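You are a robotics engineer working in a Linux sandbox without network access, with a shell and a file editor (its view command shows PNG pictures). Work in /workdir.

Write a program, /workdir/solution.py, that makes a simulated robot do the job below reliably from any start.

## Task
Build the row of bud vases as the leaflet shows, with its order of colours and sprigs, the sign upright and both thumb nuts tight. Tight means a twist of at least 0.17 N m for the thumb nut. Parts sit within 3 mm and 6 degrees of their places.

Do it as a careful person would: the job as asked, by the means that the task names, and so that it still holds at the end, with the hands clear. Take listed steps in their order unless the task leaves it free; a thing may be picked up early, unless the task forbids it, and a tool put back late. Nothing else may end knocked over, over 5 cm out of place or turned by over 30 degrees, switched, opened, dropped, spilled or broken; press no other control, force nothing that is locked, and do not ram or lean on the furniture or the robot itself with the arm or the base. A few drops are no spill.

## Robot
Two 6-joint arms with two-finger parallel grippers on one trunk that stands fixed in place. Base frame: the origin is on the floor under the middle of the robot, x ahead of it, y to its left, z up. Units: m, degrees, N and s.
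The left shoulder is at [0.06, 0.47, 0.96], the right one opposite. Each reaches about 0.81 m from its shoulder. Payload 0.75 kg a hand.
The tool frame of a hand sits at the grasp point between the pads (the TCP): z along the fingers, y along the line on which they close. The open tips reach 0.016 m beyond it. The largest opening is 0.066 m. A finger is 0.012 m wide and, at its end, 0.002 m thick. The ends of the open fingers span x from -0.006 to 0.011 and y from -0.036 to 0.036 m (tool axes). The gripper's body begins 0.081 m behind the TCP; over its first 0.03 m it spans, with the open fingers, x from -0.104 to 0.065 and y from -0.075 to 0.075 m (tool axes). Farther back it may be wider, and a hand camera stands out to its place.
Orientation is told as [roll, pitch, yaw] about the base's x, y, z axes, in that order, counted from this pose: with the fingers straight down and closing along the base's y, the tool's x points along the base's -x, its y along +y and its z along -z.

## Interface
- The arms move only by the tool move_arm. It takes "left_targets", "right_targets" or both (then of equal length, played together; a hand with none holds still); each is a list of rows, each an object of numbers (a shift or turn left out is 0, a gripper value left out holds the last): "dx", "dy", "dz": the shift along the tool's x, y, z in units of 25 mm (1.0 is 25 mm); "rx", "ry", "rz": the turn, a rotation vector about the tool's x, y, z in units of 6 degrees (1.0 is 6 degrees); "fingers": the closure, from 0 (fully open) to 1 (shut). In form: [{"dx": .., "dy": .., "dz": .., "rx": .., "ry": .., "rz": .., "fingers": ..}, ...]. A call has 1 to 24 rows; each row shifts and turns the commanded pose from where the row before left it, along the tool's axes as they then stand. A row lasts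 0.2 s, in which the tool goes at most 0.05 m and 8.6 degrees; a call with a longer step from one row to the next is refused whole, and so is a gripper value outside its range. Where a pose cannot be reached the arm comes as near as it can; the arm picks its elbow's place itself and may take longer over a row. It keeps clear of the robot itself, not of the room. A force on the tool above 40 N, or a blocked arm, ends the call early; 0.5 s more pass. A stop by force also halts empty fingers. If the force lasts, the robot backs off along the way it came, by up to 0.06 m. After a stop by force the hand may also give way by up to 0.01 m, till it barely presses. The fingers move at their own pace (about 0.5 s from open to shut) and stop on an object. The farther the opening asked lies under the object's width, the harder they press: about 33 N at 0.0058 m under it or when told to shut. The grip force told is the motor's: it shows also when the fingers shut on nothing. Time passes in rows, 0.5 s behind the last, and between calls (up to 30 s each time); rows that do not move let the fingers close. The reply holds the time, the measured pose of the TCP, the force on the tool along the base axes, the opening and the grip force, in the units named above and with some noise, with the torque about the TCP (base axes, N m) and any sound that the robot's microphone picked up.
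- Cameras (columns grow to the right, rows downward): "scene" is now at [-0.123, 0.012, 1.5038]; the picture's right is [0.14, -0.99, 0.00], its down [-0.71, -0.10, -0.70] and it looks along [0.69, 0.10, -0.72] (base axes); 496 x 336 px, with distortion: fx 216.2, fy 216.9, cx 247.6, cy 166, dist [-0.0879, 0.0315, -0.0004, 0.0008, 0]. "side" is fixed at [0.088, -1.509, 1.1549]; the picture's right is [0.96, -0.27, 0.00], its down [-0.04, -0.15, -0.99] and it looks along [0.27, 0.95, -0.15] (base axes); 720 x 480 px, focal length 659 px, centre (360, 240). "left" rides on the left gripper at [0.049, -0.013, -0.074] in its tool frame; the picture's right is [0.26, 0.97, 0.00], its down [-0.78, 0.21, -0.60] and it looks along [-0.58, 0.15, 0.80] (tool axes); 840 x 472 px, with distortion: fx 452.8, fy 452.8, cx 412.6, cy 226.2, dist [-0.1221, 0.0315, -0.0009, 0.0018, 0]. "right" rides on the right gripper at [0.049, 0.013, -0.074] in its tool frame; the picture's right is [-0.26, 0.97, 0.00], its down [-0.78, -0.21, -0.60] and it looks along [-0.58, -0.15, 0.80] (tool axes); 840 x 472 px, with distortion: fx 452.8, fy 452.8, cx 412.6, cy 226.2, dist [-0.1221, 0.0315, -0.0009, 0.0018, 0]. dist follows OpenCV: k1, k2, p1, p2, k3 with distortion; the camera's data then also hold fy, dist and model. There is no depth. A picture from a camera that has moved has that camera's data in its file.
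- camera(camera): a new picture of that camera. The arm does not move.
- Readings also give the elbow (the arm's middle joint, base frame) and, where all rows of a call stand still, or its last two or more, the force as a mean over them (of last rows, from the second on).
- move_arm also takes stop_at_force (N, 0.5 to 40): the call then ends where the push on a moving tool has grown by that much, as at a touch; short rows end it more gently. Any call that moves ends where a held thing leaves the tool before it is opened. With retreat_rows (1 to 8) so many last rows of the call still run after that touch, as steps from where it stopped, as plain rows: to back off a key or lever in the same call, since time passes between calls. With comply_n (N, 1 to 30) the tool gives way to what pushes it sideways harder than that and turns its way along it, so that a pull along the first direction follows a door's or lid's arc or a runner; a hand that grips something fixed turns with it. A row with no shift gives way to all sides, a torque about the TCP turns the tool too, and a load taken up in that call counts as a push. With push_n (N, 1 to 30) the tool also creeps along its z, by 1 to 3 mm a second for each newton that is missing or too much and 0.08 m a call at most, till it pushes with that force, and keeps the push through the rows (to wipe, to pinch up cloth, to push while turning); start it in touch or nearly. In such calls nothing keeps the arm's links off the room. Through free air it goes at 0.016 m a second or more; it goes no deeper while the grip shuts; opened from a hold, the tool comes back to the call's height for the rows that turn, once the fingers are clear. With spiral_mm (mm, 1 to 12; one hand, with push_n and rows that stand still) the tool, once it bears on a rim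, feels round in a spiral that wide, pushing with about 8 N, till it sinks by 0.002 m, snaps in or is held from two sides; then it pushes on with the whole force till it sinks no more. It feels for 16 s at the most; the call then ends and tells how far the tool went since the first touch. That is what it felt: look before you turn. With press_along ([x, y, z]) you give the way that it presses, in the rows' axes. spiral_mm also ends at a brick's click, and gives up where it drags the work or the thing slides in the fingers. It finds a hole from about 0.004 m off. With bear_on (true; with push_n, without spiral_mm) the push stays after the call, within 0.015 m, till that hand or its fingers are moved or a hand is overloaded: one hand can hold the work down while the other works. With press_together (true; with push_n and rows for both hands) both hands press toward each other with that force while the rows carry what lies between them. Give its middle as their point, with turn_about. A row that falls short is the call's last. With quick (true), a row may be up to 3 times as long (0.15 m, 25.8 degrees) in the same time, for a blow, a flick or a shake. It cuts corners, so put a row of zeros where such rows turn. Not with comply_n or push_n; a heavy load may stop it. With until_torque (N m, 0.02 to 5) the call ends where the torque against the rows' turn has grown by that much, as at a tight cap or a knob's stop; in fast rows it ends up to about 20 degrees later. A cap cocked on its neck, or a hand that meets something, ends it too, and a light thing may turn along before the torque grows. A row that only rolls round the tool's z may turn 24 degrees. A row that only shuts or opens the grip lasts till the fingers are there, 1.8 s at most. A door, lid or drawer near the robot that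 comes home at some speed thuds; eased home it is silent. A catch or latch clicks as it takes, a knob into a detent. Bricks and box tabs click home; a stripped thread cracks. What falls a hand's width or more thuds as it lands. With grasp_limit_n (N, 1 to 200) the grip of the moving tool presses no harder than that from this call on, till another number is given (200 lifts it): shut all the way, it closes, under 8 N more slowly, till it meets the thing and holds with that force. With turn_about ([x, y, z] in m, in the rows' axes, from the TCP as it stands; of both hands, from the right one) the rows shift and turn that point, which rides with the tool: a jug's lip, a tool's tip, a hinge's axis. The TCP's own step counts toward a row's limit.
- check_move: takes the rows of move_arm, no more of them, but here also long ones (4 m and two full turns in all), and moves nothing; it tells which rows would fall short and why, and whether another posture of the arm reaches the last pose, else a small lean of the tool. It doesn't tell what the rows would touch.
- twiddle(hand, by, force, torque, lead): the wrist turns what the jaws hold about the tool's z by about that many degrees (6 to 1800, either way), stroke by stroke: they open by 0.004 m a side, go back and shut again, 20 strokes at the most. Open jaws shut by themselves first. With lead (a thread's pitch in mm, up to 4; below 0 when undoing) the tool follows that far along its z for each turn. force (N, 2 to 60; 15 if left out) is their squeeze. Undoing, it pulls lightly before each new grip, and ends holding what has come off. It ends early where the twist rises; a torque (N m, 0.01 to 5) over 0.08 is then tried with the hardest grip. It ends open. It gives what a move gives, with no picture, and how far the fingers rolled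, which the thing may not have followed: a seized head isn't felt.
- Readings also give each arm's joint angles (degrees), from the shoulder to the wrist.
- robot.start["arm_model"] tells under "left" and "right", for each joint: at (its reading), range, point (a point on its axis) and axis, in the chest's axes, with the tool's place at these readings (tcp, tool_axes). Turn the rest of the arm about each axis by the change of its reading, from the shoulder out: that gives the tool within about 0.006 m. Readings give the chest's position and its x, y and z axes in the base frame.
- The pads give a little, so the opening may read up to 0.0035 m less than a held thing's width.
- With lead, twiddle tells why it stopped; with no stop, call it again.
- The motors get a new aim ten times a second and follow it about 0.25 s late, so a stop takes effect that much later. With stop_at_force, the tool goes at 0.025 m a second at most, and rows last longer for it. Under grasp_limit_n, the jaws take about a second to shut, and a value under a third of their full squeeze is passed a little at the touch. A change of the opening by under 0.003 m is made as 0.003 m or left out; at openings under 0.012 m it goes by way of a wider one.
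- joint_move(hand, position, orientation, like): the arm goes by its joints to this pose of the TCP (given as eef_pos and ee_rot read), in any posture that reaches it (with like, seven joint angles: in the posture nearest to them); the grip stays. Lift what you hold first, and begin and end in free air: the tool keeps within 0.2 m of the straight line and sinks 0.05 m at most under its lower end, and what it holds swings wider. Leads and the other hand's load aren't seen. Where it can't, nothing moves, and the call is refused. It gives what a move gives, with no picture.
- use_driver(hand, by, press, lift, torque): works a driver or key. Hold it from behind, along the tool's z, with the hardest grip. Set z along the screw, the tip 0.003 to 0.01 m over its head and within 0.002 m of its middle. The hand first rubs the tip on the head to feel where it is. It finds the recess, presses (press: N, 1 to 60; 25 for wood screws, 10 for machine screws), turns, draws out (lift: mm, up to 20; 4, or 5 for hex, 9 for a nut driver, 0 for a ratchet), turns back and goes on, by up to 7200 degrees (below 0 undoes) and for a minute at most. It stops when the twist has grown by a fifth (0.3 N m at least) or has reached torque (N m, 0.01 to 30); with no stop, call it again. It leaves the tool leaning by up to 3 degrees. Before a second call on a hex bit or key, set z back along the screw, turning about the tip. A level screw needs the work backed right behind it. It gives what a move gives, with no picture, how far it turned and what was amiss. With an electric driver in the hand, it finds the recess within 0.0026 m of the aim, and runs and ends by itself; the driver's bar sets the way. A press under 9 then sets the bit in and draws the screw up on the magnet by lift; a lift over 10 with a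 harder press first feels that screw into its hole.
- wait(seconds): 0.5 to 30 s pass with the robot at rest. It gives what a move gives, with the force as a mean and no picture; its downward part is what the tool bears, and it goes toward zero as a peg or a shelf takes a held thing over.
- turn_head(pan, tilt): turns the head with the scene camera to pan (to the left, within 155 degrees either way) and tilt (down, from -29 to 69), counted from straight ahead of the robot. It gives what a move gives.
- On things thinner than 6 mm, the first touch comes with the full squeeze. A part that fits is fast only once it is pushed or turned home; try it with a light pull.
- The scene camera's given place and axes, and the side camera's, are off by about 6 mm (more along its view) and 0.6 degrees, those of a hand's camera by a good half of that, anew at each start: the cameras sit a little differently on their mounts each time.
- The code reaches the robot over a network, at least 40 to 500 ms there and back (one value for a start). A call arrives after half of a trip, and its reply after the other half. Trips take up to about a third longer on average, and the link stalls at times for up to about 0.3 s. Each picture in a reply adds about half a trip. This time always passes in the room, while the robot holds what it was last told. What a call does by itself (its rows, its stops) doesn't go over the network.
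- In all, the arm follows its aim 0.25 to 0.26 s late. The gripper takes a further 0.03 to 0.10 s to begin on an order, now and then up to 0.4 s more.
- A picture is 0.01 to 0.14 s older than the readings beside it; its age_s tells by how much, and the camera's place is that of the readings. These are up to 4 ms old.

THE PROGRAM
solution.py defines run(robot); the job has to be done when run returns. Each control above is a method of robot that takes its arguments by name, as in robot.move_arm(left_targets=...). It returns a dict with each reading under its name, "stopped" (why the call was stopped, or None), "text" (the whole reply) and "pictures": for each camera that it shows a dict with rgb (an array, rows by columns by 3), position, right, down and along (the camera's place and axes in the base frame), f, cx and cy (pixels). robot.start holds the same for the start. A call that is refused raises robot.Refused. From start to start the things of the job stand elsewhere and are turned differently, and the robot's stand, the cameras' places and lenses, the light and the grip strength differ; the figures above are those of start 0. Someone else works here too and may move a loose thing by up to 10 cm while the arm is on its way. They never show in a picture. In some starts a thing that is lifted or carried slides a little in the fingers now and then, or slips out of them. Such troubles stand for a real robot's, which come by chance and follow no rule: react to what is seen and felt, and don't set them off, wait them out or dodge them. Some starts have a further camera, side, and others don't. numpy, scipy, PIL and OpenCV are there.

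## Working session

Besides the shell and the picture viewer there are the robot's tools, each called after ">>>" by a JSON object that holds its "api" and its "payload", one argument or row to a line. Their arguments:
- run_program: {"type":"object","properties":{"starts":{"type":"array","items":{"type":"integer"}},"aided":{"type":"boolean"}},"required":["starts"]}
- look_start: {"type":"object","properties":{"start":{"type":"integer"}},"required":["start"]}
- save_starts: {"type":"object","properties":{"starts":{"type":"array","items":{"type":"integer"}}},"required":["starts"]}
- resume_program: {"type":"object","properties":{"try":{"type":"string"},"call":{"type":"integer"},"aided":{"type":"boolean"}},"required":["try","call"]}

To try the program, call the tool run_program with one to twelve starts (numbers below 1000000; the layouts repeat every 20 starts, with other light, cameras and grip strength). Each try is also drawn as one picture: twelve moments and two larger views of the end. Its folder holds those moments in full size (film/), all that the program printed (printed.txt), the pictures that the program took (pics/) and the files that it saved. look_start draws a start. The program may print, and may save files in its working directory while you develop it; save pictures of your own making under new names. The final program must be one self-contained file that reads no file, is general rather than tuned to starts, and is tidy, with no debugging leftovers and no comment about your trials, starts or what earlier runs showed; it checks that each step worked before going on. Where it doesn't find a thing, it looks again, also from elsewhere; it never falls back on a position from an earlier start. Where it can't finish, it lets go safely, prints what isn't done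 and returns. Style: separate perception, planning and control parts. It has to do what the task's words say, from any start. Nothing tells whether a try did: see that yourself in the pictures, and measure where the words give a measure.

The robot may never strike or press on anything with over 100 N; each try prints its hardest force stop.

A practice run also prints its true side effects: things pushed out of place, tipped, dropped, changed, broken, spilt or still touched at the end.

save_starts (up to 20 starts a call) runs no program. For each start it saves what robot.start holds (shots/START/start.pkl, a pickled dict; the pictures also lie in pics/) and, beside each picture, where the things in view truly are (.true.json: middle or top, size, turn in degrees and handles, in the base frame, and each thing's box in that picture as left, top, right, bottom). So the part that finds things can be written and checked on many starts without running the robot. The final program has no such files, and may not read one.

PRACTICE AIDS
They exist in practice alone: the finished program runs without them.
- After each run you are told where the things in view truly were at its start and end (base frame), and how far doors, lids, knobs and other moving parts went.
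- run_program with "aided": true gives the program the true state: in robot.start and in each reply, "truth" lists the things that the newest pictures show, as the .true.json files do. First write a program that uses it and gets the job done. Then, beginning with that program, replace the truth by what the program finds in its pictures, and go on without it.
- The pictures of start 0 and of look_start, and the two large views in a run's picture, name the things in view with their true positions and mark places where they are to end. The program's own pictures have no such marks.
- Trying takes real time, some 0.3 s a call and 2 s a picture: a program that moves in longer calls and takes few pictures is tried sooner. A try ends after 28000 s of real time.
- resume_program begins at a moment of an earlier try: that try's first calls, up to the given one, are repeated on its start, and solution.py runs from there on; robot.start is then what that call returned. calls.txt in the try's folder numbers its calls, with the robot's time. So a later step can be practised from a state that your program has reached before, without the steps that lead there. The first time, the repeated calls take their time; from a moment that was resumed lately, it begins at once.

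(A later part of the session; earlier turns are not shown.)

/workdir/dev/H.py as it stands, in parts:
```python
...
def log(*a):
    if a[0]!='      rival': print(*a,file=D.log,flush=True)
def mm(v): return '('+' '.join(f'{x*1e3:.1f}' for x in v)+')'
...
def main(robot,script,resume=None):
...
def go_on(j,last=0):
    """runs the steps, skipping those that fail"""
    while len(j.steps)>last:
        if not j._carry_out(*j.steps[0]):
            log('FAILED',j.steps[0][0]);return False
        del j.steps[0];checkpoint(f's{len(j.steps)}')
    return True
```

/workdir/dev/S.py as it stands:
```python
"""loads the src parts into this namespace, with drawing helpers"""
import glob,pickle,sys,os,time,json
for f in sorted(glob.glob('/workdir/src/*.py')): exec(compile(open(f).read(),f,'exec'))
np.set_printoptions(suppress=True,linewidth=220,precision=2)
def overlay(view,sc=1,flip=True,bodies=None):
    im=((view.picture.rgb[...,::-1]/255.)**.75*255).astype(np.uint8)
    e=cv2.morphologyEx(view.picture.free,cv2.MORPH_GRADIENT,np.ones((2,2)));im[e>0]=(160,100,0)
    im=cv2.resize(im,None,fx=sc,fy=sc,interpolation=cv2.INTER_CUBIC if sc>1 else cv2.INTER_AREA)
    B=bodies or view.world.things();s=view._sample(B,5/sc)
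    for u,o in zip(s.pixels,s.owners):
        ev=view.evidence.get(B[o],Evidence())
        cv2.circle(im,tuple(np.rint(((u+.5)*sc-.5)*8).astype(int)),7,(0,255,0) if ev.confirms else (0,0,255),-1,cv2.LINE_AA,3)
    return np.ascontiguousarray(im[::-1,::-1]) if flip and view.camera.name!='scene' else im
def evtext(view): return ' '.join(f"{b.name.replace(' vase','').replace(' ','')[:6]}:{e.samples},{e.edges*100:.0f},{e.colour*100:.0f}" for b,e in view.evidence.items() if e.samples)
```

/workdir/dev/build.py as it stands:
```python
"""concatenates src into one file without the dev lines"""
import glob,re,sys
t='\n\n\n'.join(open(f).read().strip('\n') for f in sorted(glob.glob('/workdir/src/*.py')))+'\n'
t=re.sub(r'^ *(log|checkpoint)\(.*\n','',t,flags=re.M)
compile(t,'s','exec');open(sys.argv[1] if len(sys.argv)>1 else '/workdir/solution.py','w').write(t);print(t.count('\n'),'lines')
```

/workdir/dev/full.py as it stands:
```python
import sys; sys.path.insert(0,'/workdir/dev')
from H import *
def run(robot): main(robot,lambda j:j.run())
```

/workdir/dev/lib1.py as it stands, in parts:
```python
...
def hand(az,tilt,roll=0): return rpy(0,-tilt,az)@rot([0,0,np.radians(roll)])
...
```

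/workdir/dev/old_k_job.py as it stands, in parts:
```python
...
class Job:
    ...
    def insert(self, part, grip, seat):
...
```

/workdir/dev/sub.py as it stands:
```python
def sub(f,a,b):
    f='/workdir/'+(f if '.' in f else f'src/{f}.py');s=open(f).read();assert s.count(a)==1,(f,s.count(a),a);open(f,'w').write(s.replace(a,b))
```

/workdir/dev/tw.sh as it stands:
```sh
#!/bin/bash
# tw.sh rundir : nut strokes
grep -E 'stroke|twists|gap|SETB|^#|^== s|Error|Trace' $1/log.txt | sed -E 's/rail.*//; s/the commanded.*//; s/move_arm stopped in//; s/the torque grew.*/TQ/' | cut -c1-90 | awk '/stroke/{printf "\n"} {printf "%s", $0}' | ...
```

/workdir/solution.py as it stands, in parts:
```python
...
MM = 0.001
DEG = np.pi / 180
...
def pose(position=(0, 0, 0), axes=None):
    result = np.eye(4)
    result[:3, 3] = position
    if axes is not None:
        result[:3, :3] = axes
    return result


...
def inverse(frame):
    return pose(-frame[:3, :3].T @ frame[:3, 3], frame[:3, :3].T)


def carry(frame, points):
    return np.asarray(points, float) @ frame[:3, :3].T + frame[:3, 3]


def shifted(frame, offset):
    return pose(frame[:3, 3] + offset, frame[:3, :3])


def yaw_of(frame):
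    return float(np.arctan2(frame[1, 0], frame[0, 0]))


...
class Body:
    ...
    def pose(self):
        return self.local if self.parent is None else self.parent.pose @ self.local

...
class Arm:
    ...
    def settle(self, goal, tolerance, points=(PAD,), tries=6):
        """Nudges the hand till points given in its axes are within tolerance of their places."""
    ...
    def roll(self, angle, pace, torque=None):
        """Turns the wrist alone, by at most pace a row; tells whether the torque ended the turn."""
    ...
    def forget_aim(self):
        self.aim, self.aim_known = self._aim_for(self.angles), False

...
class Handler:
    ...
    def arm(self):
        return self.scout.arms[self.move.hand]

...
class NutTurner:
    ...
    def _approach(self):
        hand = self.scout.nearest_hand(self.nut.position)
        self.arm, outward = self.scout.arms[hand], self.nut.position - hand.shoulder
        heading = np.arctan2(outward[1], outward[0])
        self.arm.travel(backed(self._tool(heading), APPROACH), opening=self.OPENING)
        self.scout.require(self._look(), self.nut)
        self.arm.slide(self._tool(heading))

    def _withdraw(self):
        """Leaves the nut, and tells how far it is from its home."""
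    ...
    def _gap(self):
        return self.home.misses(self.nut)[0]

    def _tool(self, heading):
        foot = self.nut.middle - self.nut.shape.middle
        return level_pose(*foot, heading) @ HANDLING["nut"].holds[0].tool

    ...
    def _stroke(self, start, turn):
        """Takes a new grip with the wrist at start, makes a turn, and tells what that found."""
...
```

View /workdir/dev/m.png

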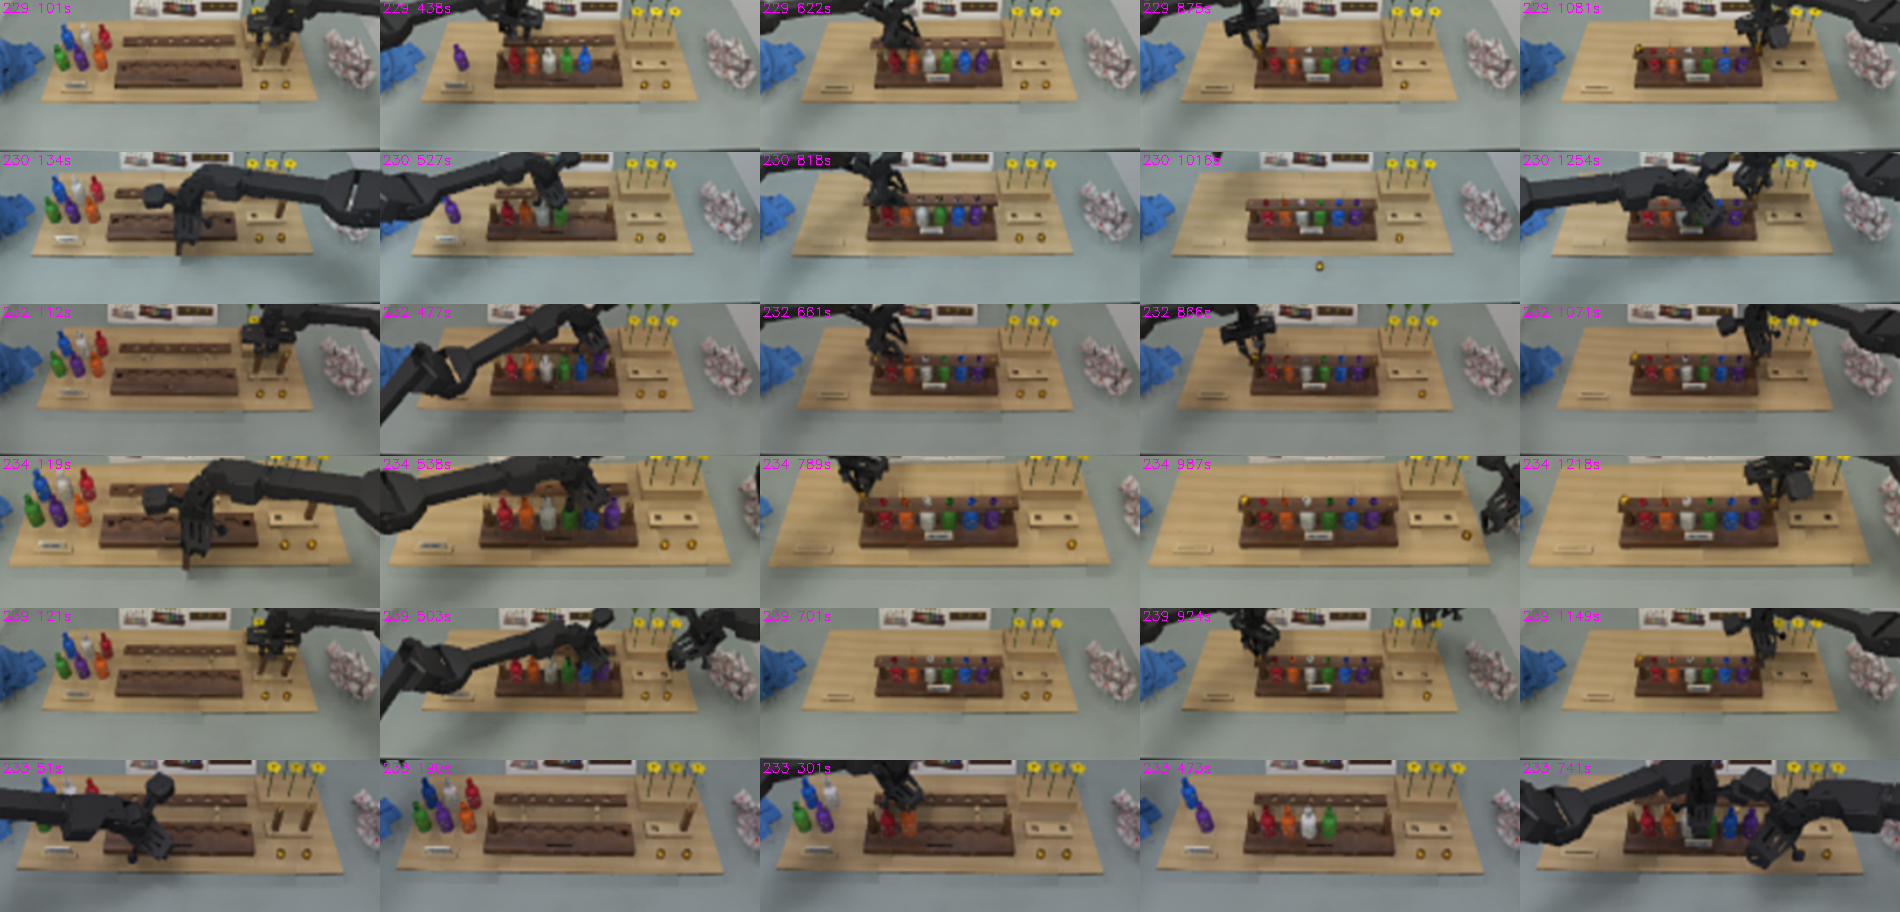

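```bash
cd /workdir && cp dev/full.py solution.py
```

```text
(no output)
```

>>> {"api": "run_program", "payload": {
  "starts": [228,234]
}}

```text
start 228: the program ran to its end; ended at 2208 s after 954 calls; force stops 0; side effects: none; picture: runs/050_start228/film.png
truly, at the start (base frame, m): vase stand base middle [0.457, 0.022, 0.761], turned -90.0 degrees; square post middle [0.492, -0.243, 0.799], turned -90.0 degrees; square post middle [0.492, -0.323, 0.799], turned -90.0 degrees; red bud vase middle [0.582, 0.277, 0.796], turned -90.0 degrees; money plant sprig middle [0.656, -0.235, 0.835], turned -90.0 degrees; orange bud vase middle [0.497, 0.277, 0.796], turned -40.0 degrees; yellow silk flower middle [0.58, -0.23, 0.824], turned -90.0 degrees; white bud vase middle [0.582, 0.342, 0.796], turned 10.0 degrees; money plant sprig middle [0.656, -0.295, 0.835], turned -90.0 degrees; green bud vase middle [0.497, 0.407, 0.796], turned 60.0 degrees; yellow silk flower middle [0.58, -0.29, 0.824], turned -90.0 degrees; blue bud vase middle [0.582, 0.407, 0.796], turned 110.0 degrees; money plant sprig middle [0.656, -0.355, 0.835], turned -90.0 degrees; purple bud vase middle [0.497, 0.342, 0.796], turned 160.0 degrees; yellow silk flower middle [0.58, -0.35, 0.824], turned -90.0 degrees; neck rail middle [0.587, 0.022, 0.768], turned -90.0 degrees
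truly, at the end (base frame, m): vase stand base middle [0.456, 0.022, 0.761], turned -90.0 degrees; square post middle [0.469, 0.199, 0.805], turned 88.0 degrees; square post middle [0.467, -0.155, 0.805], turned -93.0 degrees; red bud vase middle [0.469, 0.157, 0.811], turned -133.0 degrees; money plant sprig middle [0.46, -0.061, 0.856], turned 172.0 degrees; orange bud vase middle [0.468, 0.103, 0.811], turned -57.0 degrees; yellow silk flower middle [0.47, -0.114, 0.845], turned -67.0 degrees; white bud vase middle [0.468, 0.05, 0.811], turned -36.0 degrees; money plant sprig middle [0.466, 0.042, 0.856], turned -135.0 degrees; green bud vase middle [0.468, -0.004, 0.811], turned -16.0 degrees; yellow silk flower middle [0.469, -0.006, 0.845], turned 170.0 degrees; blue bud vase middle [0.467, -0.059, 0.811], turned 96.0 degrees; money plant sprig middle [0.467, 0.15, 0.856], turned -133.0 degrees; purple bud vase middle [0.467, -0.113, 0.811], turned -170.0 degrees; yellow silk flower middle [0.47, 0.101, 0.845], turned -165.0 degrees; neck rail middle [0.469, 0.021, 0.843], turned -90.0 degrees
tighten the right nut: the nut is not tight, and is seen 0.5 mm above the rail
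a nut is tight: it took 0.24 N m
a nut is tight: it took 0.26 N m
done

start 234: the program ran to its end; ended at 2121 s after 972 calls; force stops 0; side effects: none; picture: runs/050_start234/film.png
truly, at the start (base frame, m): vase stand base middle [0.457, 0.022, 0.761], turned -90.0 degrees; square post middle [0.492, -0.243, 0.799], turned -90.0 degrees; square post middle [0.492, -0.323, 0.799], turned -90.0 degrees; red bud vase middle [0.582, 0.277, 0.796], turned -90.0 degrees; money plant sprig middle [0.656, -0.235, 0.835], turned -90.0 degrees; orange bud vase middle [0.497, 0.277, 0.796], turned -40.0 degrees; yellow silk flower middle [0.58, -0.231, 0.824], turned -90.0 degrees; white bud vase middle [0.582, 0.342, 0.796], turned 10.0 degrees; money plant sprig middle [0.656, -0.295, 0.835], turned -90.0 degrees; green bud vase middle [0.497, 0.407, 0.796], turned 60.0 degrees; yellow silk flower middle [0.58, -0.291, 0.824], turned -90.0 degrees; blue bud vase middle [0.582, 0.407, 0.796], turned 110.0 degrees; money plant sprig middle [0.656, -0.355, 0.835], turned -90.0 degrees; purple bud vase middle [0.497, 0.342, 0.796], turned 160.0 degrees; yellow silk flower middle [0.58, -0.351, 0.824], turned -90.0 degrees; neck rail middle [0.587, 0.022, 0.768], turned -90.0 degrees
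truly, at the end (base frame, m): vase stand base middle [0.456, 0.021, 0.761], turned -90.0 degrees; square post middle [0.468, 0.198, 0.805], turned 89.0 degrees; square post middle [0.468, -0.156, 0.805], turned -92.0 degrees; red bud vase middle [0.469, 0.156, 0.811], turned -133.0 degrees; money plant sprig middle [0.461, -0.062, 0.856], turned 173.0 degrees; orange bud vase middle [0.469, 0.102, 0.811], turned -56.0 degrees; yellow silk flower middle [0.467, -0.116, 0.845], turned -68.0 degrees; white bud vase middle [0.468, 0.048, 0.811], turned -36.0 degrees; money plant sprig middle [0.467, 0.04, 0.856], turned -131.0 degrees; green bud vase middle [0.468, -0.006, 0.811], turned 48.0 degrees; yellow silk flower middle [0.47, -0.008, 0.845], turned 164.0 degrees; blue bud vase middle [0.468, -0.06, 0.811], turned 4.0 degrees; money plant sprig middle [0.467, 0.148, 0.856], turned -127.0 degrees; purple bud vase middle [0.467, -0.114, 0.811], turned 49.0 degrees; yellow silk flower middle [0.471, 0.099, 0.845], turned -168.0 degrees; neck rail middle [0.469, 0.02, 0.843], turned -90.0 degrees
place the purple vase: stopped in row 5 (left hand): the held thing left the tool
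a nut is tight: it took 0.2 N m
a nut is tight: it took 0.26 N m
done
```

```bash
cd /workdir && cp dev/snap/049_solution.py solution.py; for s in 228 234; do grep -oE 'right_grasp_force: [0-9.]+' runs/050_start$s/text.txt | awk '{print $2}' | sort -n | tail -20 | head -1; dev/tw.sh runs/050_start$s | sed -n '/== s9/,/== s7/p' | sed -E 's/ ?stroke//' | cut -c1-120; done; grep -A2 -E '^[0-9]+ move_arm.*torque grew' runs/050_start228/text.txt | tail -3 | cut -c1-900
```

```text
21.3
 (4.3 0.7) (3.1 -1.1 18.7) 0.0231 gap (3.8 0.6)== s9 call 487 t 1140.3
 (3.8 0.6) (0.9 -0.0 18.0) 0.0224 
 (3.0 0.6) (1.0 0.5 18.5) 0.0231 
 (2.1 0.7) (1.2 -0.4 19.0) 0.0231 
 (1.0 0.7) (0.9 0.1 18.7) 0.0231 #528 row 18 (right hand): TQ
 (0.8 0.6) (0.1 -0.3 18.3) 0.0228 twists 0.26 False 0.34 0.12 0.0228
 (0.6 0.5) (0.4 0.7 19.5) 0.0231 twists 0.26 False 0.26 0.06 0.0224
 (0.6 0.5) (0.6 0.5 19.9) 0.0224 twists 0.24 False 0.38 0.15 0.0231
 (0.6 0.5) (1.7 0.5 19.9) 0.0231 twists 0.24 False 0.22 0.02 0.0231
 (0.7 0.5) (1.0 0.2 19.6) 0.0231 twists 0.22 False 0.26 0.06 0.0228
 (0.9 0.4) (0.6 0.3 19.6) 0.0224 twists 0.22 False 0.16 -0.02 0.0228
 (0.6 0.4) (0.8 0.1 18.7) 0.0235 twists 0.2 False 0.21 0.02 0.0228
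 (0.8 0.4) (1.0 0.3 19.0) 0.0228 twists 0.2 False 0.34 0.12 0.0228
 (0.9 0.4) (0.6 0.2 17.9) 0.0228 twists 0.18 False 0.3 0.09 0.0231
 (0.7 0.3) (1.6 1.0 19.3) 0.0231 twists 0.18 False 0.39 0.16 0.0224 gap (0.5 0.3)SETBACK tighten the right nut the nut i
 (1.1 0.3) (0.4 -0.2 18.7) 0.0228 
 (0.9 0.3) (1.2 0.1 18.9) 0.0224 twists 0.26 False 0.41 0.18 0.0231
 (0.9 0.3) (1.9 0.8 19.6) 0.0231 twists 0.26 False 0.22 0.02 0.0231
 (0.7 0.3) (1.8 0.6 19.6) 0.0231 #641 row 8 (right hand): TQ twists 0.24 True 0.27 0.06 0.0224 gap (0.7 0.2)== s8 call 6
 (3.2 0.3) (0.3 0.7 19.7) 0.0231 
 (2.3 0.3) (-0.1 1.2 19.1) 0.0221 
 (1.4 0.3) (0.3 0.5 18.6) 0.0231 
 (0.7 0.3) (1.2 1.0 19.1) 0.0235 #689 row 13 (left hand): TQ
 (0.3 0.4) (1.3 -0.3 18.6) 0.0228 twists 0.26 False 0.28 0.07 0.0228
 (0.7 0.3) (0.4 -0.5 17.5) 0.0224 #706 row 3 (left hand): TQ twists 0.26 True 0.51 0.26 0.0221 gap (0.9 0.2)== s7 call 7
24.3
 (4.5 0.7) (1.3 -0.3 18.1) 0.0229 gap (3.9 0.7)== s9 call 560 t 1194.3
 (3.8 0.8) (0.9 0.2 19.3) 0.0226 
 (2.8 0.7) (0.1 0.0 18.4) 0.0231 
 (2.0 0.7) (1.1 -0.5 19.6) 0.0231 
 (1.0 0.7) (1.4 0.3 20.8) 0.0222 #604 row 7 (right hand): TQ
 (0.7 0.7) (2.1 0.6 18.8) 0.0232 twists 0.26 False 0.14 -0.02 0.0228
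 (0.8 0.6) (0.9 1.1 18.9) 0.0228 twists 0.26 False 0.35 0.15 0.0226
 (0.7 0.5) (2.3 1.1 18.7) 0.0226 twists 0.24 False 0.24 0.06 0.0232
 (0.7 0.5) (1.7 1.6 19.0) 0.0232 twists 0.24 False 0.22 0.05 0.0226
 (0.8 0.4) (1.9 1.0 19.3) 0.0226 twists 0.22 False 0.34 0.14 0.0229
 (0.9 0.4) (2.3 1.1 19.5) 0.0229 twists 0.22 False 0.18 0.02 0.0231
 (0.7 0.4) (0.6 1.4 19.9) 0.0231 twists 0.2 False 0.24 0.06 0.0222
 (0.7 0.4) (1.2 0.8 17.2) 0.0219 #662 row 3 (right hand): TQ twists 0.2 True 0.5 0.27 0.0219 gap (0.6 0.4)== s8 call 668
 (3.8 0.3) (1.0 0.5 18.4) 0.0231 
 (2.8 0.3) (0.3 0.5 19.1) 0.0223 
 (1.9 0.3) (1.1 0.2 20.1) 0.0229 
 (1.2 0.3) (0.9 0.4 19.8) 0.0232 #711 row 11 (left hand): TQ
 (1.0 0.3) (1.2 -0.6 20.2) 0.0223 #719 row 8 (left hand): TQ twists 0.26 True 0.55 0.3 0.0223 gap (0.8 0.3)== s7 call 72
706 move_arm clock: 1609.3 | left_eef_pos: [0.4705, 0.2033, 0.8666] | left_ee_rot: [0.7, 1.4, -24.1] | left_force: [-4.9, 3.9, -0.7] | left_wrist_torque: [0.08, -0.21, -0.13] | left_grip_width: 0.0221 | left_grasp_force: 20.1 | left_joint angles: [33.2, 33.7, 0.0, 77.9, -0.5, 70.0, 9.3] | left_elbow: [0.2412, 0.3521, 1.1769] | right_eef_pos: [0.3172, -0.511, 1.0214] | right_ee_rot: [-0.7, -1.7, 2.4] | right_force: [-0.3, -0.8, 0.1] | right_wrist_torque: [0.02, -0.02, -0.01] | right_grip_width: 0.0354 | right_grasp_force: 0.1 | right_joint angles: [-8.8, -19.3, 0.0, 117.3, -0.3, 80.2, -11.2] | right_elbow: [0.0181, -0.4631, 1.263] | left joints allow a turn about the tool's z of: [180.0, -160.0] | chest position: [0.0001, -0.0001, 0.9599] | chest axes: [[1.0, 0.0, -0.0001], [0.0, 1.0, 0.0], [0.0001, 0.0, 1.0]] | head pan, tilt: [0.0, 48.0] | stopped in row 3 (left hand): the torque grew b
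707 move_arm clock: 1610.4 | left_eef_pos: [0.4705, 0.2033, 0.8666] | left_ee_rot: [0.5, 1.5, -27.3] | left_force: [-4.9, 2.9, -0.6] | left_wrist_torque: [0.07, -0.2, 0.51] | left_grip_width: 0.0221 | left_grasp_force: 21.4 | left_joint angles: [33.2, 33.7, 0.0, 77.8, -0.4, 70.0, 6.0] | left_elbow: [0.2409, 0.352, 1.1758] | right_eef_pos: [0.3172, -0.511, 1.0214] | right_ee_rot: [-0.7, -1.7, 2.4] | right_force: [-0.5, -0.2, 0.1] | right_wrist_torque: [-0.02, 0.01, -0.02] | right_grip_width: 0.0354 | right_grasp_force: 0.0 | right_joint angles: [-8.8, -19.3, 0.0, 117.3, -0.3, 80.2, -11.2] | right_elbow: [0.0181, -0.4631, 1.263] | left joints allow a turn about the tool's z of: [180.0, -170.0] | chest position: [0.0001, -0.0001, 0.9599] | chest axes: [[1.0, 0.0, 0.0], [0.0, 1.0, 0.0], [0.0, 0.0, 1.0]] | head pan, tilt: [0.0, 48.0]
708 move_arm clock: 1612.1 | left_eef_pos: [0.4702, 0.2029, 0.8666] | left_ee_rot: [0.4, 1.5, -27.3] | left_force: [-2.3, 0.7, 0.1] | left_mean force: [-1.82, 0.89, 0.21] | left_wrist_torque: [0.06, -0.1, -0.12] | left_grip_width: 0.036 | left_grasp_force: 0.2 | left_joint angles: [33.2, 33.7, 0.0, 77.8, -0.2, 70.0, 5.9] | left_elbow: [0.2409, 0.352, 1.1758] | right_eef_pos: [0.3172, -0.511, 1.0215] | right_ee_rot: [-0.7, -1.8, 2.4] | right_force: [0.3, 0.2, 0.4] | right_mean force: [0.01, -0.07, -0.17] | right_wrist_torque: [0.0, -0.01, 0.0] | right_grip_width: 0.0354 | right_grasp_force: 0.0 | right_joint angles: [-8.8, -19.3, 0.0, 117.3, -0.3, 80.2, -11.2] | right_elbow: [0.0181, -0.4631, 1.263] | left joints allow a turn about the tool's z of: [180.0, -160.0] | chest position: [0.0001, -0.0001, 0.9599] | chest axes: [[1.0, 0.0, 0.0], [0.0, 1.0, 0.0], [0.0, 0.0, 1.0]] | head pan, tilt
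```

```bash
cd /workdir; cat > dev/nutp.py <<'EOF'
import sys; sys.path.insert(0,'/workdir/dev')
from H import *
def go(j):
    for a in j.scout.arms.values(): a.forget_aim()
    for k in (0,1):
        t=j.steps[k][1].__self__
        t._approach()
        stops=(t._stroke(-t.SWING,t._run_down) for _ in range(9))
        any(s and t._gap()<t.SEATED for s in stops)
        log('P drags',np.round(t.drags,2))
        def prof():
            a=t.arm;row=[f'{a.hand.readings[5]/DEG:.0f} o{a.hand.opening*1e3:.1f} t{a.twist:.2f} |']
            for n in range(6):
                a.roll(3.5*DEG,2*DEG);row.append(f'{a.hand.readings[5]/DEG:.0f}:{a.twist*100:.0f}/{a.hand.opening*1e3-20:.1f}')
            log('P',*row)
        for n in range(10 if k==0 else 6): t._stroke(next(t.grip_angles),prof)
        t._withdraw()
def run(robot): main(robot,go,('050','s9'))
EOF
cp dev/nutp.py solution.py
```

```text
(no output)
```

>>> {"api": "resume_program", "payload": {
  "try": "050_start228",
  "call": 487
}}

```text
start 228: the program ran to its end; ended at 1655 s after 303 calls; force stops 0; side effects: none; picture: runs/051_start228/film.png
truly, at the start (base frame, m): vase stand base middle [0.457, 0.022, 0.761], turned -90.0 degrees; square post middle [0.492, -0.243, 0.799], turned -90.0 degrees; square post middle [0.492, -0.323, 0.799], turned -90.0 degrees; red bud vase middle [0.582, 0.277, 0.796], turned -90.0 degrees; money plant sprig middle [0.656, -0.235, 0.835], turned -90.0 degrees; orange bud vase middle [0.497, 0.277, 0.796], turned -40.0 degrees; yellow silk flower middle [0.58, -0.23, 0.824], turned -90.0 degrees; white bud vase middle [0.582, 0.342, 0.796], turned 10.0 degrees; money plant sprig middle [0.656, -0.295, 0.835], turned -90.0 degrees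; green bud vase middle [0.497, 0.407, 0.796], turned 60.0 degrees; yellow silk flower middle [0.58, -0.29, 0.824], turned -90.0 degrees; blue bud vase middle [0.582, 0.407, 0.796], turned 110.0 degrees; money plant sprig middle [0.656, -0.355, 0.835], turned -90.0 degrees; purple bud vase middle [0.497, 0.342, 0.796], turned 160.0 degrees; yellow silk flower middle [0.58, -0.35, 0.824], turned -90.0 degrees; neck rail middle [0.587, 0.022, 0.768], turned -90.0 degrees
truly, at the end (base frame, m): vase stand base middle [0.456, 0.022, 0.761], turned -90.0 degrees; square post middle [0.469, 0.199, 0.805], turned 88.0 degrees; square post middle [0.467, -0.155, 0.805], turned -93.0 degrees; red bud vase middle [0.47, 0.157, 0.811], turned -133.0 degrees; money plant sprig middle [0.657, -0.235, 0.835], turned -90.0 degrees; orange bud vase middle [0.469, 0.103, 0.811], turned -57.0 degrees; yellow silk flower middle [0.579, -0.23, 0.824], turned -90.0 degrees; white bud vase middle [0.469, 0.049, 0.811], turned -36.0 degrees; money plant sprig middle [0.657, -0.295, 0.835], turned -89.0 degrees; green bud vase middle [0.468, -0.004, 0.811], turned -16.0 degrees; yellow silk flower middle [0.579, -0.29, 0.824], turned -90.0 degrees; blue bud vase middle [0.467, -0.059, 0.811], turned 96.0 degrees; money plant sprig middle [0.657, -0.355, 0.835], turned -90.0 degrees; purple bud vase middle [0.467, -0.113, 0.811], turned -170.0 degrees; yellow silk flower middle [0.579, -0.35, 0.824], turned -90.0 degrees; neck rail middle [0.469, 0.021, 0.843], turned -90.0 degrees
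```

```bash
cd /workdir && cp dev/snap/049_solution.py solution.py; grep -E '^P|Error|Setback|^#' runs/051_start228/log.txt | cut -c1-150
```

```text
#532 move_arm stopped in row 10 (right hand): the torque grew by the amount asked; the commanded pose is now the measured one {}
P drags [0.13 0.18 0.12 0.14 0.16 0.15 0.16 0.19 0.13 0.18 0.13 0.12 0.17 0.13 0.17 0.15 0.16 0.14 0.13 0.19]
P -31 o23.1 t-0.17 | -28:30/3.1 -25:29/3.5 -21:32/3.5 -18:26/3.1 -14:20/3.1 -10:24/2.8
P -13 o23.1 t-0.05 | -10:20/2.8 -7:23/2.8 -3:29/2.4 0:30/2.4 3:40/2.4 7:34/2.4
P 4 o22.4 t0.01 | 7:27/2.4 10:32/2.4 14:37/2.8 17:34/3.1 21:36/3.1 25:38/3.1
P -24 o23.1 t0.05 | -21:25/3.5 -18:31/3.5 -14:21/3.5 -10:17/3.1 -6:21/2.8 -3:18/2.8
P -6 o22.8 t-0.02 | -3:25/2.8 -0:23/2.4 4:25/2.4 7:31/2.4 11:32/2.4 14:32/2.8
P 10 o22.4 t-0.04 | 13:30/2.8 16:28/2.8 19:35/3.1 23:37/3.1 27:24/3.5 30:28/3.5
P -18 o23.5 t0.05 | -15:25/3.5 -11:27/3.1 -7:21/3.1 -3:19/2.8 -0:26/2.8 3:25/2.4
P -1 o22.8 t-0.01 | 2:24/2.4 5:22/2.4 9:29/2.4 12:36/2.8 16:36/2.8 20:36/3.1
P -29 o22.8 t0.06 | -25:38/3.1 -22:34/3.1 -18:29/3.1 -14:24/3.1 -11:32/2.8 -8:32/2.4
P -11 o23.1 t-0.01 | -8:15/3.1 -5:14/3.1 -1:21/2.8 2:22/2.4 6:19/2.4 9:26/2.4
#706 move_arm stopped in row 11 (left hand): the torque grew by the amount asked; the commanded pose is now the measured one {}
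P drags [0.16 0.19 0.17 0.17 0.13 0.14 0.09 0.12 0.11 0.15 0.12 0.21 0.17 0.17 0.2  0.17 0.2  0.18 0.19 0.23]
P -32 o22.4 t-0.13 | -29:32/2.4 -25:29/2.1 -22:38/2.1 -18:47/2.1 -15:46/2.1 -11:54/2.1
P -14 o22.4 t-0.13 | -12:38/2.4 -8:28/2.4 -4:31/2.8 -1:38/3.1 3:29/3.1 6:32/3.1
P 4 o23.1 t-0.17 | 6:28/3.1 10:28/3.5 14:22/3.5 18:24/3.1 21:25/3.1 25:23/2.8
P -24 o23.1 t0.02 | -21:21/2.8 -17:27/2.8 -14:33/2.4 -10:32/2.4 -6:34/2.4 -3:35/2.8
P -7 o22.4 t0.05 | -4:25/2.8 -1:33/2.8 3:36/3.1 7:27/3.1 10:32/3.5 14:24/3.5
P 10 o23.5 t-0.01 | 13:23/3.5 17:26/3.1 20:25/3.1 24:18/2.8 28:24/2.8 31:25/2.4
```

```bash
cd /workdir; sed -n 1,31p src/c_kinematics.py | grep -A14 "def finger_sections"; cat > dev/nutq.py <<'EOF'
import sys; sys.path.insert(0,'/workdir/dev')
from H import *
def go(j):
    for a in j.scout.arms.values(): a.forget_aim()
    t=j.steps[0][1].__self__
    t._approach()
    stops=(t._stroke(-t.SWING,t._run_down) for _ in range(9))
    any(s and t._gap()<t.SEATED for s in stops)
    a=t.arm;st={'flat':0}
    base=t._tool;se=a.settle
    a.settle=lambda g,tol:se(g,0.45*MM)
    W={k:t._stroke(k*DEG,lambda:a.hand.opening) for k in (-22,-13,-4,5,14)}
    log('P',W);m=min(W.values());st['flat']=np.mean([k for k in W if W[k]<m+1e-4])
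    def prof():
        p=carry(inverse(a.hand.pose),t.nut.position)
        row=[f'{mm(p)} {a.hand.readings[5]/DEG:.0f} o{a.hand.opening*1e3:.1f} |'];R=[]
        for n in range(6):
            a.roll(3.5*DEG,2*DEG);row.append(f'{a.twist*100:.0f}/{a.hand.opening*1e3-20:.1f}');R.append((a.hand.readings[5]/DEG,a.hand.opening))
            if a.twist>.56: break
        m=min(o for _,o in R);st['flat']=max(q for q,o in R if o<m+1e-4)-3
        if st['flat']>25: st['flat']-=45
        log('P',*row,mm(carry(inverse(a.hand.pose),t.nut.position)),np.round(j.scout.link.readings['right_force']))
    for x,z in ((1,20),(3.5,19),(-1.5,19),(1,19),(3.5,18),(1,18),(-1.5,18),(3.5,17),(1,17),(-1.5,17),(1,19),(1,17.5),(1,19.5),(1,17.5)):
        t._tool=lambda h:base(h)@pose(np.array([1-x,0,19-z])*MM)
        t._stroke((st['flat']-4)*DEG,prof)
    t._withdraw()
def run(robot): main(robot,go,('050','s9'))
EOF
cp dev/nutq.py solution.py
```

```text
def finger_sections(sign):
    """Corners of a finger's tip, root, knuckle and heel in mm, y counted from its pad."""
    sections = [[(-1.1, 0, 16), (9, 0, 16), (9, 1.6, 16), (-1.1, 1.6, 16)],
                [(-19.2, 4.9, -36), (18.8, 5.6, -36), (18.8, 26, -36), (-19.2, 23, -36)],
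                [(-27, 6, -46), (27, 6, -46), (27, 27.5, -46), (-27, 27.5, -46)],
                [(-25, 7, -70), (25, 7, -70), (25, 27.5, -70), (-25, 27.5, -70)]]
    return np.array(sections) * (1, sign, 1)
```

>>> {"api": "resume_program", "payload": {
  "try": "050_start228",
  "call": 487
}}

```text
start 228: the program ran to its end; ended at 1574 s after 297 calls; force stops 0; side effects: none; picture: runs/052_start228/film.png
truly, at the start (base frame, m): vase stand base middle [0.457, 0.022, 0.761], turned -90.0 degrees; square post middle [0.492, -0.243, 0.799], turned -90.0 degrees; square post middle [0.492, -0.323, 0.799], turned -90.0 degrees; red bud vase middle [0.582, 0.277, 0.796], turned -90.0 degrees; money plant sprig middle [0.656, -0.235, 0.835], turned -90.0 degrees; orange bud vase middle [0.497, 0.277, 0.796], turned -40.0 degrees; yellow silk flower middle [0.58, -0.23, 0.824], turned -90.0 degrees; white bud vase middle [0.582, 0.342, 0.796], turned 10.0 degrees; money plant sprig middle [0.656, -0.295, 0.835], turned -90.0 degrees; green bud vase middle [0.497, 0.407, 0.796], turned 60.0 degrees; yellow silk flower middle [0.58, -0.29, 0.824], turned -90.0 degrees; blue bud vase middle [0.582, 0.407, 0.796], turned 110.0 degrees; money plant sprig middle [0.656, -0.355, 0.835], turned -90.0 degrees; purple bud vase middle [0.497, 0.342, 0.796], turned 160.0 degrees; yellow silk flower middle [0.58, -0.35, 0.824], turned -90.0 degrees; neck rail middle [0.587, 0.022, 0.768], turned -90.0 degrees
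truly, at the end (base frame, m): vase stand base middle [0.457, 0.023, 0.761], turned -90.0 degrees; square post middle [0.47, 0.199, 0.805], turned 90.0 degrees; square post middle [0.468, -0.154, 0.805], turned -93.0 degrees; red bud vase middle [0.47, 0.158, 0.811], turned -133.0 degrees; money plant sprig middle [0.657, -0.235, 0.835], turned -90.0 degrees; orange bud vase middle [0.469, 0.104, 0.811], turned -58.0 degrees; yellow silk flower middle [0.579, -0.23, 0.824], turned -90.0 degrees; white bud vase middle [0.469, 0.05, 0.811], turned -36.0 degrees; money plant sprig middle [0.657, -0.295, 0.835], turned -90.0 degrees; green bud vase middle [0.469, -0.004, 0.811], turned -16.0 degrees; yellow silk flower middle [0.579, -0.29, 0.824], turned -90.0 degrees; blue bud vase middle [0.468, -0.058, 0.811], turned 96.0 degrees; money plant sprig middle [0.656, -0.355, 0.835], turned -90.0 degrees; purple bud vase middle [0.468, -0.113, 0.811], turned -169.0 degrees; yellow silk flower middle [0.579, -0.35, 0.824], turned -90.0 degrees; neck rail middle [0.469, 0.022, 0.843], turned -90.0 degrees
```

```bash
cd /workdir && cp dev/snap/049_solution.py solution.py; grep -E '^P|Error|Setback|^#' runs/052_start228/log.txt | cut -c1-150
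```

```text
#532 move_arm stopped in row 11 (right hand): the torque grew by the amount asked; the commanded pose is now the measured one {}
P {-22: 0.0235, -13: 0.0231, -4: 0.0224, 5: 0.0228, 14: 0.0231}
P (0.3 0.1 20.9) -8 o22.8 | 23/2.4 28/2.4 40/2.4 45/2.4 32/2.8 32/2.8 (0.7 0.2 21.2) [-6. -5.  1.]
P (3.3 0.4 19.4) -1 o22.8 | 23/2.4 25/2.4 33/2.4 28/2.8 32/3.1 36/3.1 (4.2 -0.2 19.2) [4. 3. 0.]
P (-2.4 0.4 17.8) 2 o22.4 | 36/2.4 23/2.4 35/2.4 23/2.4 25/2.1 44/1.8 (-2.0 0.9 18.1) [3. 2. 1.]
P (0.7 0.4 19.0) 16 o22.8 | 31/3.1 34/3.1 25/3.5 26/3.5 19/3.1 21/3.1 (1.7 -0.4 19.1) [ 6.  5. -0.]
P (3.5 0.5 18.6) -14 o23.5 | 24/3.1 18/3.1 20/2.8 25/2.8 31/2.4 23/2.1 (3.8 -0.4 18.9) [9. 5. 1.]
P (1.5 0.6 18.7) -0 o22.8 | 28/2.4 45/2.4 27/2.4 26/2.8 37/2.8 39/3.1 (3.2 -0.2 19.0) [4. 1. 1.]
P (-0.4 0.3 17.9) 3 o22.4 | 33/2.4 25/2.4 29/2.4 30/2.8 31/2.8 32/2.8 (-1.7 0.1 17.8) [-1. -2.  0.]
P (3.7 0.4 18.5) 6 o22.4 | 30/2.4 27/2.8 31/2.8 40/3.1 31/3.1 37/3.5 (3.8 -0.3 18.8) [-3. -4. -1.]
P (0.4 0.5 16.4) 2 o21.8 | 25/1.8 47/1.8 42/1.8 47/2.1 39/2.4 41/2.8 (0.0 0.1 16.2) [5. 2. 1.]
P (-2.3 0.1 17.7) 5 o21.8 | 29/1.8 30/1.8 32/2.1 32/2.1 35/2.4 18/2.1 (-2.1 0.2 17.1) [ 4.  4. -0.]
P (0.7 0.5 18.5) 5 o22.4 | 30/2.4 34/2.4 35/2.8 30/2.8 36/3.1 33/3.1 (0.6 0.3 18.3) [9. 6. 4.]
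P (-0.2 0.1 18.1) 5 o22.4 | 24/2.4 25/2.4 32/2.4 38/2.8 37/3.1 37/3.1 (-0.3 -0.1 18.1) [-1. -1. -0.]
P (-2.1 0.5 18.4) 8 o22.4 | 32/2.4 30/2.4 35/2.4 23/2.1 50/2.1 42/1.8 (-2.2 0.4 18.6) [-0. -1.  0.]
P (0.7 -0.1 17.6) -23 o22.8 | 47/2.8 40/3.1 35/3.1 24/3.1 23/3.1 21/2.8 (0.7 -0.1 17.3) [ 0. -0.  0.]
```

```bash
cd /workdir; cat > dev/nutd.py <<'EOF'
import sys; sys.path.insert(0,'/workdir/dev')
from H import *
def one(j,t):
    t._approach()
    stops=(t._stroke(-t.SWING,t._run_down) for _ in range(9))
    any(s and t._gap()<t.SEATED for s in stops)
    a=t.arm;st={'flat':0}
    base=t._tool;se=a.settle
    a.settle=lambda g,tol:se(g,0.45*MM)
    W={k:t._stroke(k*DEG,lambda:a.hand.opening) for k in (-22,-13,-4,5,14)}
    log('P',W,'drag',np.median(t.drags).round(2));st['flat']=min(W,key=W.get)
    def prof(z):
        p=carry(inverse(a.hand.pose),t.nut.position)
        row=[f'{z} {mm(p)} {a.hand.readings[5]/DEG:.0f} o{a.hand.opening*1e3:.1f} |'];R=[]
        for n in range(6):
            a.roll(3.5*DEG,2*DEG);row.append(f'{a.twist*100:.0f}/{a.hand.opening*1e3-20:.1f}');R.append((a.hand.readings[5]/DEG,a.hand.opening))
            if a.twist>.6: break
        m=min(o for _,o in R);st['flat']=max(q for q,o in R if o<m+1e-4)-3
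        log('P',*row,'flat %.0f'%st['flat'],np.round(j.scout.link.readings[a.side+'_force']))
    for z in (19.5,19.5,19.5,19.5,18,18,19.5,17,17,19.5,16,16,19.5,15,15,19.5):
        t._tool=lambda h:base(h)@pose(np.array([-.5,0,19-z])*MM)
        t._stroke((st['flat']-4)*DEG,partial(prof,z))
    t._withdraw()
def go(j):
    for a in j.scout.arms.values(): a.forget_aim()
    for k in (0,1): one(j,j.steps[k][1].__self__)
def run(robot): main(robot,go,('050','s9'))
EOF
cp dev/nutd.py solution.py
```

```text
(no output)
```

>>> {"api": "resume_program", "payload": {
  "try": "050_start228",
  "call": 487
}}

```text
start 228: the program ran to its end; ended at 2074 s after 637 calls; force stops 0; side effects: none; picture: runs/053_start228/film.png
truly, at the start (base frame, m): vase stand base middle [0.457, 0.022, 0.761], turned -90.0 degrees; square post middle [0.492, -0.243, 0.799], turned -90.0 degrees; square post middle [0.492, -0.323, 0.799], turned -90.0 degrees; red bud vase middle [0.582, 0.277, 0.796], turned -90.0 degrees; money plant sprig middle [0.656, -0.235, 0.835], turned -90.0 degrees; orange bud vase middle [0.497, 0.277, 0.796], turned -40.0 degrees; yellow silk flower middle [0.58, -0.23, 0.824], turned -90.0 degrees; white bud vase middle [0.582, 0.342, 0.796], turned 10.0 degrees; money plant sprig middle [0.656, -0.295, 0.835], turned -90.0 degrees; green bud vase middle [0.497, 0.407, 0.796], turned 60.0 degrees; yellow silk flower middle [0.58, -0.29, 0.824], turned -90.0 degrees; blue bud vase middle [0.582, 0.407, 0.796], turned 110.0 degrees; money plant sprig middle [0.656, -0.355, 0.835], turned -90.0 degrees; purple bud vase middle [0.497, 0.342, 0.796], turned 160.0 degrees; yellow silk flower middle [0.58, -0.35, 0.824], turned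 -90.0 degrees; neck rail middle [0.587, 0.022, 0.768], turned -90.0 degrees
truly, at the end (base frame, m): vase stand base middle [0.457, 0.023, 0.761], turned -91.0 degrees; square post middle [0.471, 0.2, 0.805], turned 88.0 degrees; square post middle [0.467, -0.155, 0.805], turned -93.0 degrees; red bud vase middle [0.471, 0.157, 0.811], turned -133.0 degrees; money plant sprig middle [0.657, -0.234, 0.835], turned -89.0 degrees; orange bud vase middle [0.47, 0.104, 0.811], turned -58.0 degrees; yellow silk flower middle [0.579, -0.229, 0.824], turned -90.0 degrees; white bud vase middle [0.469, 0.05, 0.811], turned -36.0 degrees; money plant sprig middle [0.657, -0.294, 0.835], turned -89.0 degrees; green bud vase middle [0.469, -0.004, 0.811], turned -17.0 degrees; yellow silk flower middle [0.579, -0.289, 0.824], turned -90.0 degrees; blue bud vase middle [0.468, -0.059, 0.811], turned 96.0 degrees; money plant sprig middle [0.657, -0.354, 0.835], turned -89.0 degrees; purple bud vase middle [0.467, -0.113, 0.811], turned -170.0 degrees; yellow silk flower middle [0.579, -0.349, 0.824], turned -90.0 degrees; neck rail middle [0.469, 0.022, 0.843], turned -91.0 degrees
```

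```bash
cd /workdir && cp dev/snap/049_solution.py solution.py; grep -E '^P|Error|Setback|^#' runs/053_start228/log.txt | cut -c1-150
```

```text
#524 move_arm stopped in row 11 (right hand): the torque grew by the amount asked; the commanded pose is now the measured one {}
P {-22: 0.0235, -13: 0.0231, -4: 0.0224, 5: 0.0224, 14: 0.0231} drag 0.14
P 19.5 (2.1 0.1 20.6) -8 o22.8 | 18/2.4 26/2.4 29/2.4 33/2.8 33/2.8 36/3.1 flat -1 [-4. -4.  0.]
P 19.5 (1.1 0.5 19.6) -5 o22.4 | 26/2.4 37/2.4 39/2.4 31/2.8 29/2.8 35/3.1 flat 2 [4. 3. 1.]
P 19.5 (1.4 0.5 18.0) -2 o22.1 | 31/2.4 30/2.1 36/2.4 35/2.8 38/3.1 35/3.1 flat 1 [4. 2. 2.]
P 19.5 (2.4 0.3 20.5) -2 o22.8 | 22/2.4 30/2.4 30/2.4 36/2.8 32/3.1 33/3.1 flat 5 [ 3.  2. -0.]
P 18 (0.6 0.4 18.2) 1 o22.4 | 21/2.4 30/2.4 33/2.4 32/2.8 37/3.1 30/3.1 flat 8 [-5. -6. -0.]
P 18 (0.5 0.1 18.0) 4 o22.4 | 30/2.4 33/2.4 34/2.8 38/3.1 36/3.1 30/3.1 flat 8 [ 5.  3. -0.]
P 19.5 (2.4 0.4 19.3) 4 o22.4 | 42/2.4 35/2.4 34/2.8 26/3.1 34/3.1 30/3.1 flat 7 [-1.  0. -0.]
P 17 (1.0 0.2 15.6) 3 o21.8 | 30/1.8 48/1.8 54/1.8 46/2.1 44/2.4 39/2.8 flat 10 [ 1.  0. -1.]
P 17 (2.0 0.2 18.0) 6 o22.4 | 30/2.4 31/2.4 63/2.1 flat 13 [ 3.  2. -0.]
P 19.5 (1.5 -0.1 19.3) 9 o22.4 | 23/2.4 28/2.4 34/2.8 34/2.8 37/3.1 34/3.1 flat 12 [ 3.  2. -1.]
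P 16 (3.3 0.4 15.8) 9 o22.1 | 24/1.8 40/1.8 36/2.1 38/2.4 38/2.8 38/3.1 flat 12 [4. 1. 0.]
P 16 (1.0 0.2 16.8) 8 o22.1 | 19/1.8 39/1.8 46/1.8 39/2.1 44/2.4 36/2.8 flat 15 [-1. -2. -0.]
P 19.5 (1.4 0.3 19.7) 11 o22.4 | 24/2.1 31/2.4 30/2.8 33/2.8 37/3.1 34/3.1 flat 11 [-1. -2. -1.]
P 15 (1.3 0.2 14.8) 8 o22.1 | 8/1.8 25/1.8 50/1.8 42/2.1 42/2.4 25/2.4 flat 15 [ 0. -2. -0.]
P 15 (1.6 0.2 15.5) 11 o22.1 | 10/1.8 34/1.8 46/1.8 52/1.8 51/2.1 43/2.4 flat 21 [-3. -3.  0.]
P 19.5 (1.3 0.0 19.7) 17 o22.4 | 28/2.4 25/2.1 31/2.4 35/2.8 33/2.8 36/3.1 flat 20 [ 3.  2. -0.]
#861 move_arm stopped in row 12 (left hand): the torque grew by the amount asked; the commanded pose is now the measured one {}
P {-22: 0.0221, -13: 0.0231, -4: 0.0235, 5: 0.0231, 14: 0.0224} drag 0.15
P 19.5 (2.0 -0.5 18.7) -25 o22.4 | 36/2.4 35/2.8 27/2.8 32/3.1 32/3.1 32/3.5 flat -26 [ 3. -2. -1.]
P 19.5 (1.6 -0.2 19.9) -29 o22.4 | 23/2.4 33/2.4 39/2.4 35/2.4 32/2.8 32/2.8 flat -19 [-1.  0.  0.]
P 19.5 (1.7 -0.4 19.8) -23 o22.4 | 25/2.4 36/2.4 34/2.8 36/2.8 36/3.1 29/3.1 flat -20 [ 3. -2.  1.]
P 19.5 (1.7 -0.5 18.9) -24 o22.8 | 29/2.4 30/2.4 21/2.8 34/2.8 31/3.1 33/3.1 flat -21 [ 2. -2. -0.]
P 18 (2.0 -0.4 17.8) -24 o22.8 | 29/2.1 48/2.1 51/2.1 56/2.1 40/2.1 43/2.1 flat -6 [ 2. -2. -0.]
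P 18 (0.9 -0.5 17.4) -10 o21.8 | 34/1.8 44/2.1 41/2.4 40/2.4 35/2.8 36/2.8 flat -10 [ 2. -0. -1.]
P 19.5 (0.1 -0.3 20.3) -14 o22.4 | 29/2.4 39/2.4 30/2.4 40/2.8 39/2.8 37/3.1 flat -7 [-2.  2.  0.]
P 17 (1.3 -0.2 16.8) -11 o21.8 | 48/1.8 43/1.8 42/2.1 42/2.4 40/2.8 28/2.8 flat -7 [-1.  2.  0.]
P 17 (2.2 -0.4 16.9) -11 o21.8 | 38/1.8 41/1.8 42/2.1 36/2.4 36/2.8 35/3.1 flat -8 [ 3. -4. -0.]
P 19.5 (2.1 -0.5 19.7) -12 o22.4 | 23/2.4 33/2.4 29/2.8 32/2.8 29/3.1 20/3.1 flat -8 [-4.  1. -0.]
P 16 (2.0 -0.6 16.7) -11 o22.1 | 16/1.8 42/1.8 47/2.1 39/2.4 33/2.8 32/3.1 flat -8 [-2.  0. -0.]
P 16 (1.3 -0.3 16.8) -12 o22.1 | 15/1.8 41/1.8 43/2.1 39/2.4 42/2.8 32/3.1 flat -8 [ 4. -3. -0.]
P 19.5 (2.5 -0.6 19.7) -11 o22.8 | 23/2.4 35/2.4 28/2.4 30/2.8 32/3.1 29/3.1 flat -5 [ 1. -2. -0.]
P 15 (1.9 -0.4 14.6) -8 o21.8 | 23/1.8 23/1.8 26/1.8 26/1.8 29/1.8 25/1.8 flat 10 [ 2. -2. -0.]
P 15 (2.0 -0.5 15.0) 5 o22.4 | 7/2.1 33/1.8 43/1.8 41/2.1 40/2.4 40/2.8 flat 12 [-1. -1. -0.]
P 19.5 (2.5 -0.6 20.5) 8 o22.8 | 35/2.4 27/2.4 28/2.4 33/2.8 30/3.1 31/3.1 flat 15 [-7.  2.  0.]
```

```bash
cd /workdir/dev && cat > j6.py <<'EOF'
from sub import sub
sub('m_nuts','''    SEATED = 2.8 * MM  # the most''','''    LOW_GRIP = 2.2 * MM  # so much lower, just above the rail, the fingers hold a nut best
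    SEATED = 2.8 * MM  # the most''')
sub('m_nuts','''if self._stroke(start, partial(self._twist_to, twist))), 0)''','''if self._stroke(start, partial(self._twist_to, twist), low=True)), 0)''')
sub('m_nuts','''def _stroke(self, start, turn):''','''def _stroke(self, start, turn, low=False):''')
sub('m_nuts','''        arm.settle(self._tool(yaw_of(hand.pose) + np.pi), 0.8 * MM)
''','''        tool = shifted(self._tool(yaw_of(hand.pose) + np.pi), -Z * self.LOW_GRIP * low)
        arm.settle(tool, (0.5 if low else 0.8) * MM)
''')
EOF
python3 j6.py; cd ..; cat > dev/nutr.py <<'EOF'
import sys; sys.path.insert(0,'/workdir/dev')
from H import *
def go(j):
    for _,a in j.steps:
        t=getattr(a,'__self__',None)
        if isinstance(t,NutTurner): t.grip_angles=itertools.cycle([(17*k%45-30)*DEG for k in range(45)])
    for a in j.scout.arms.values(): a.forget_aim()
    go_on(j,7)
def run(robot): main(robot,go,('0[45][05]','s9'))
EOF
cp dev/nutr.py solution.py; grep -h '^== s9 ' runs/045_start{190,195}/log.txt
```

```text
== s9 call 483 t 1192.9
== s9 call 562 t 1260.4
```

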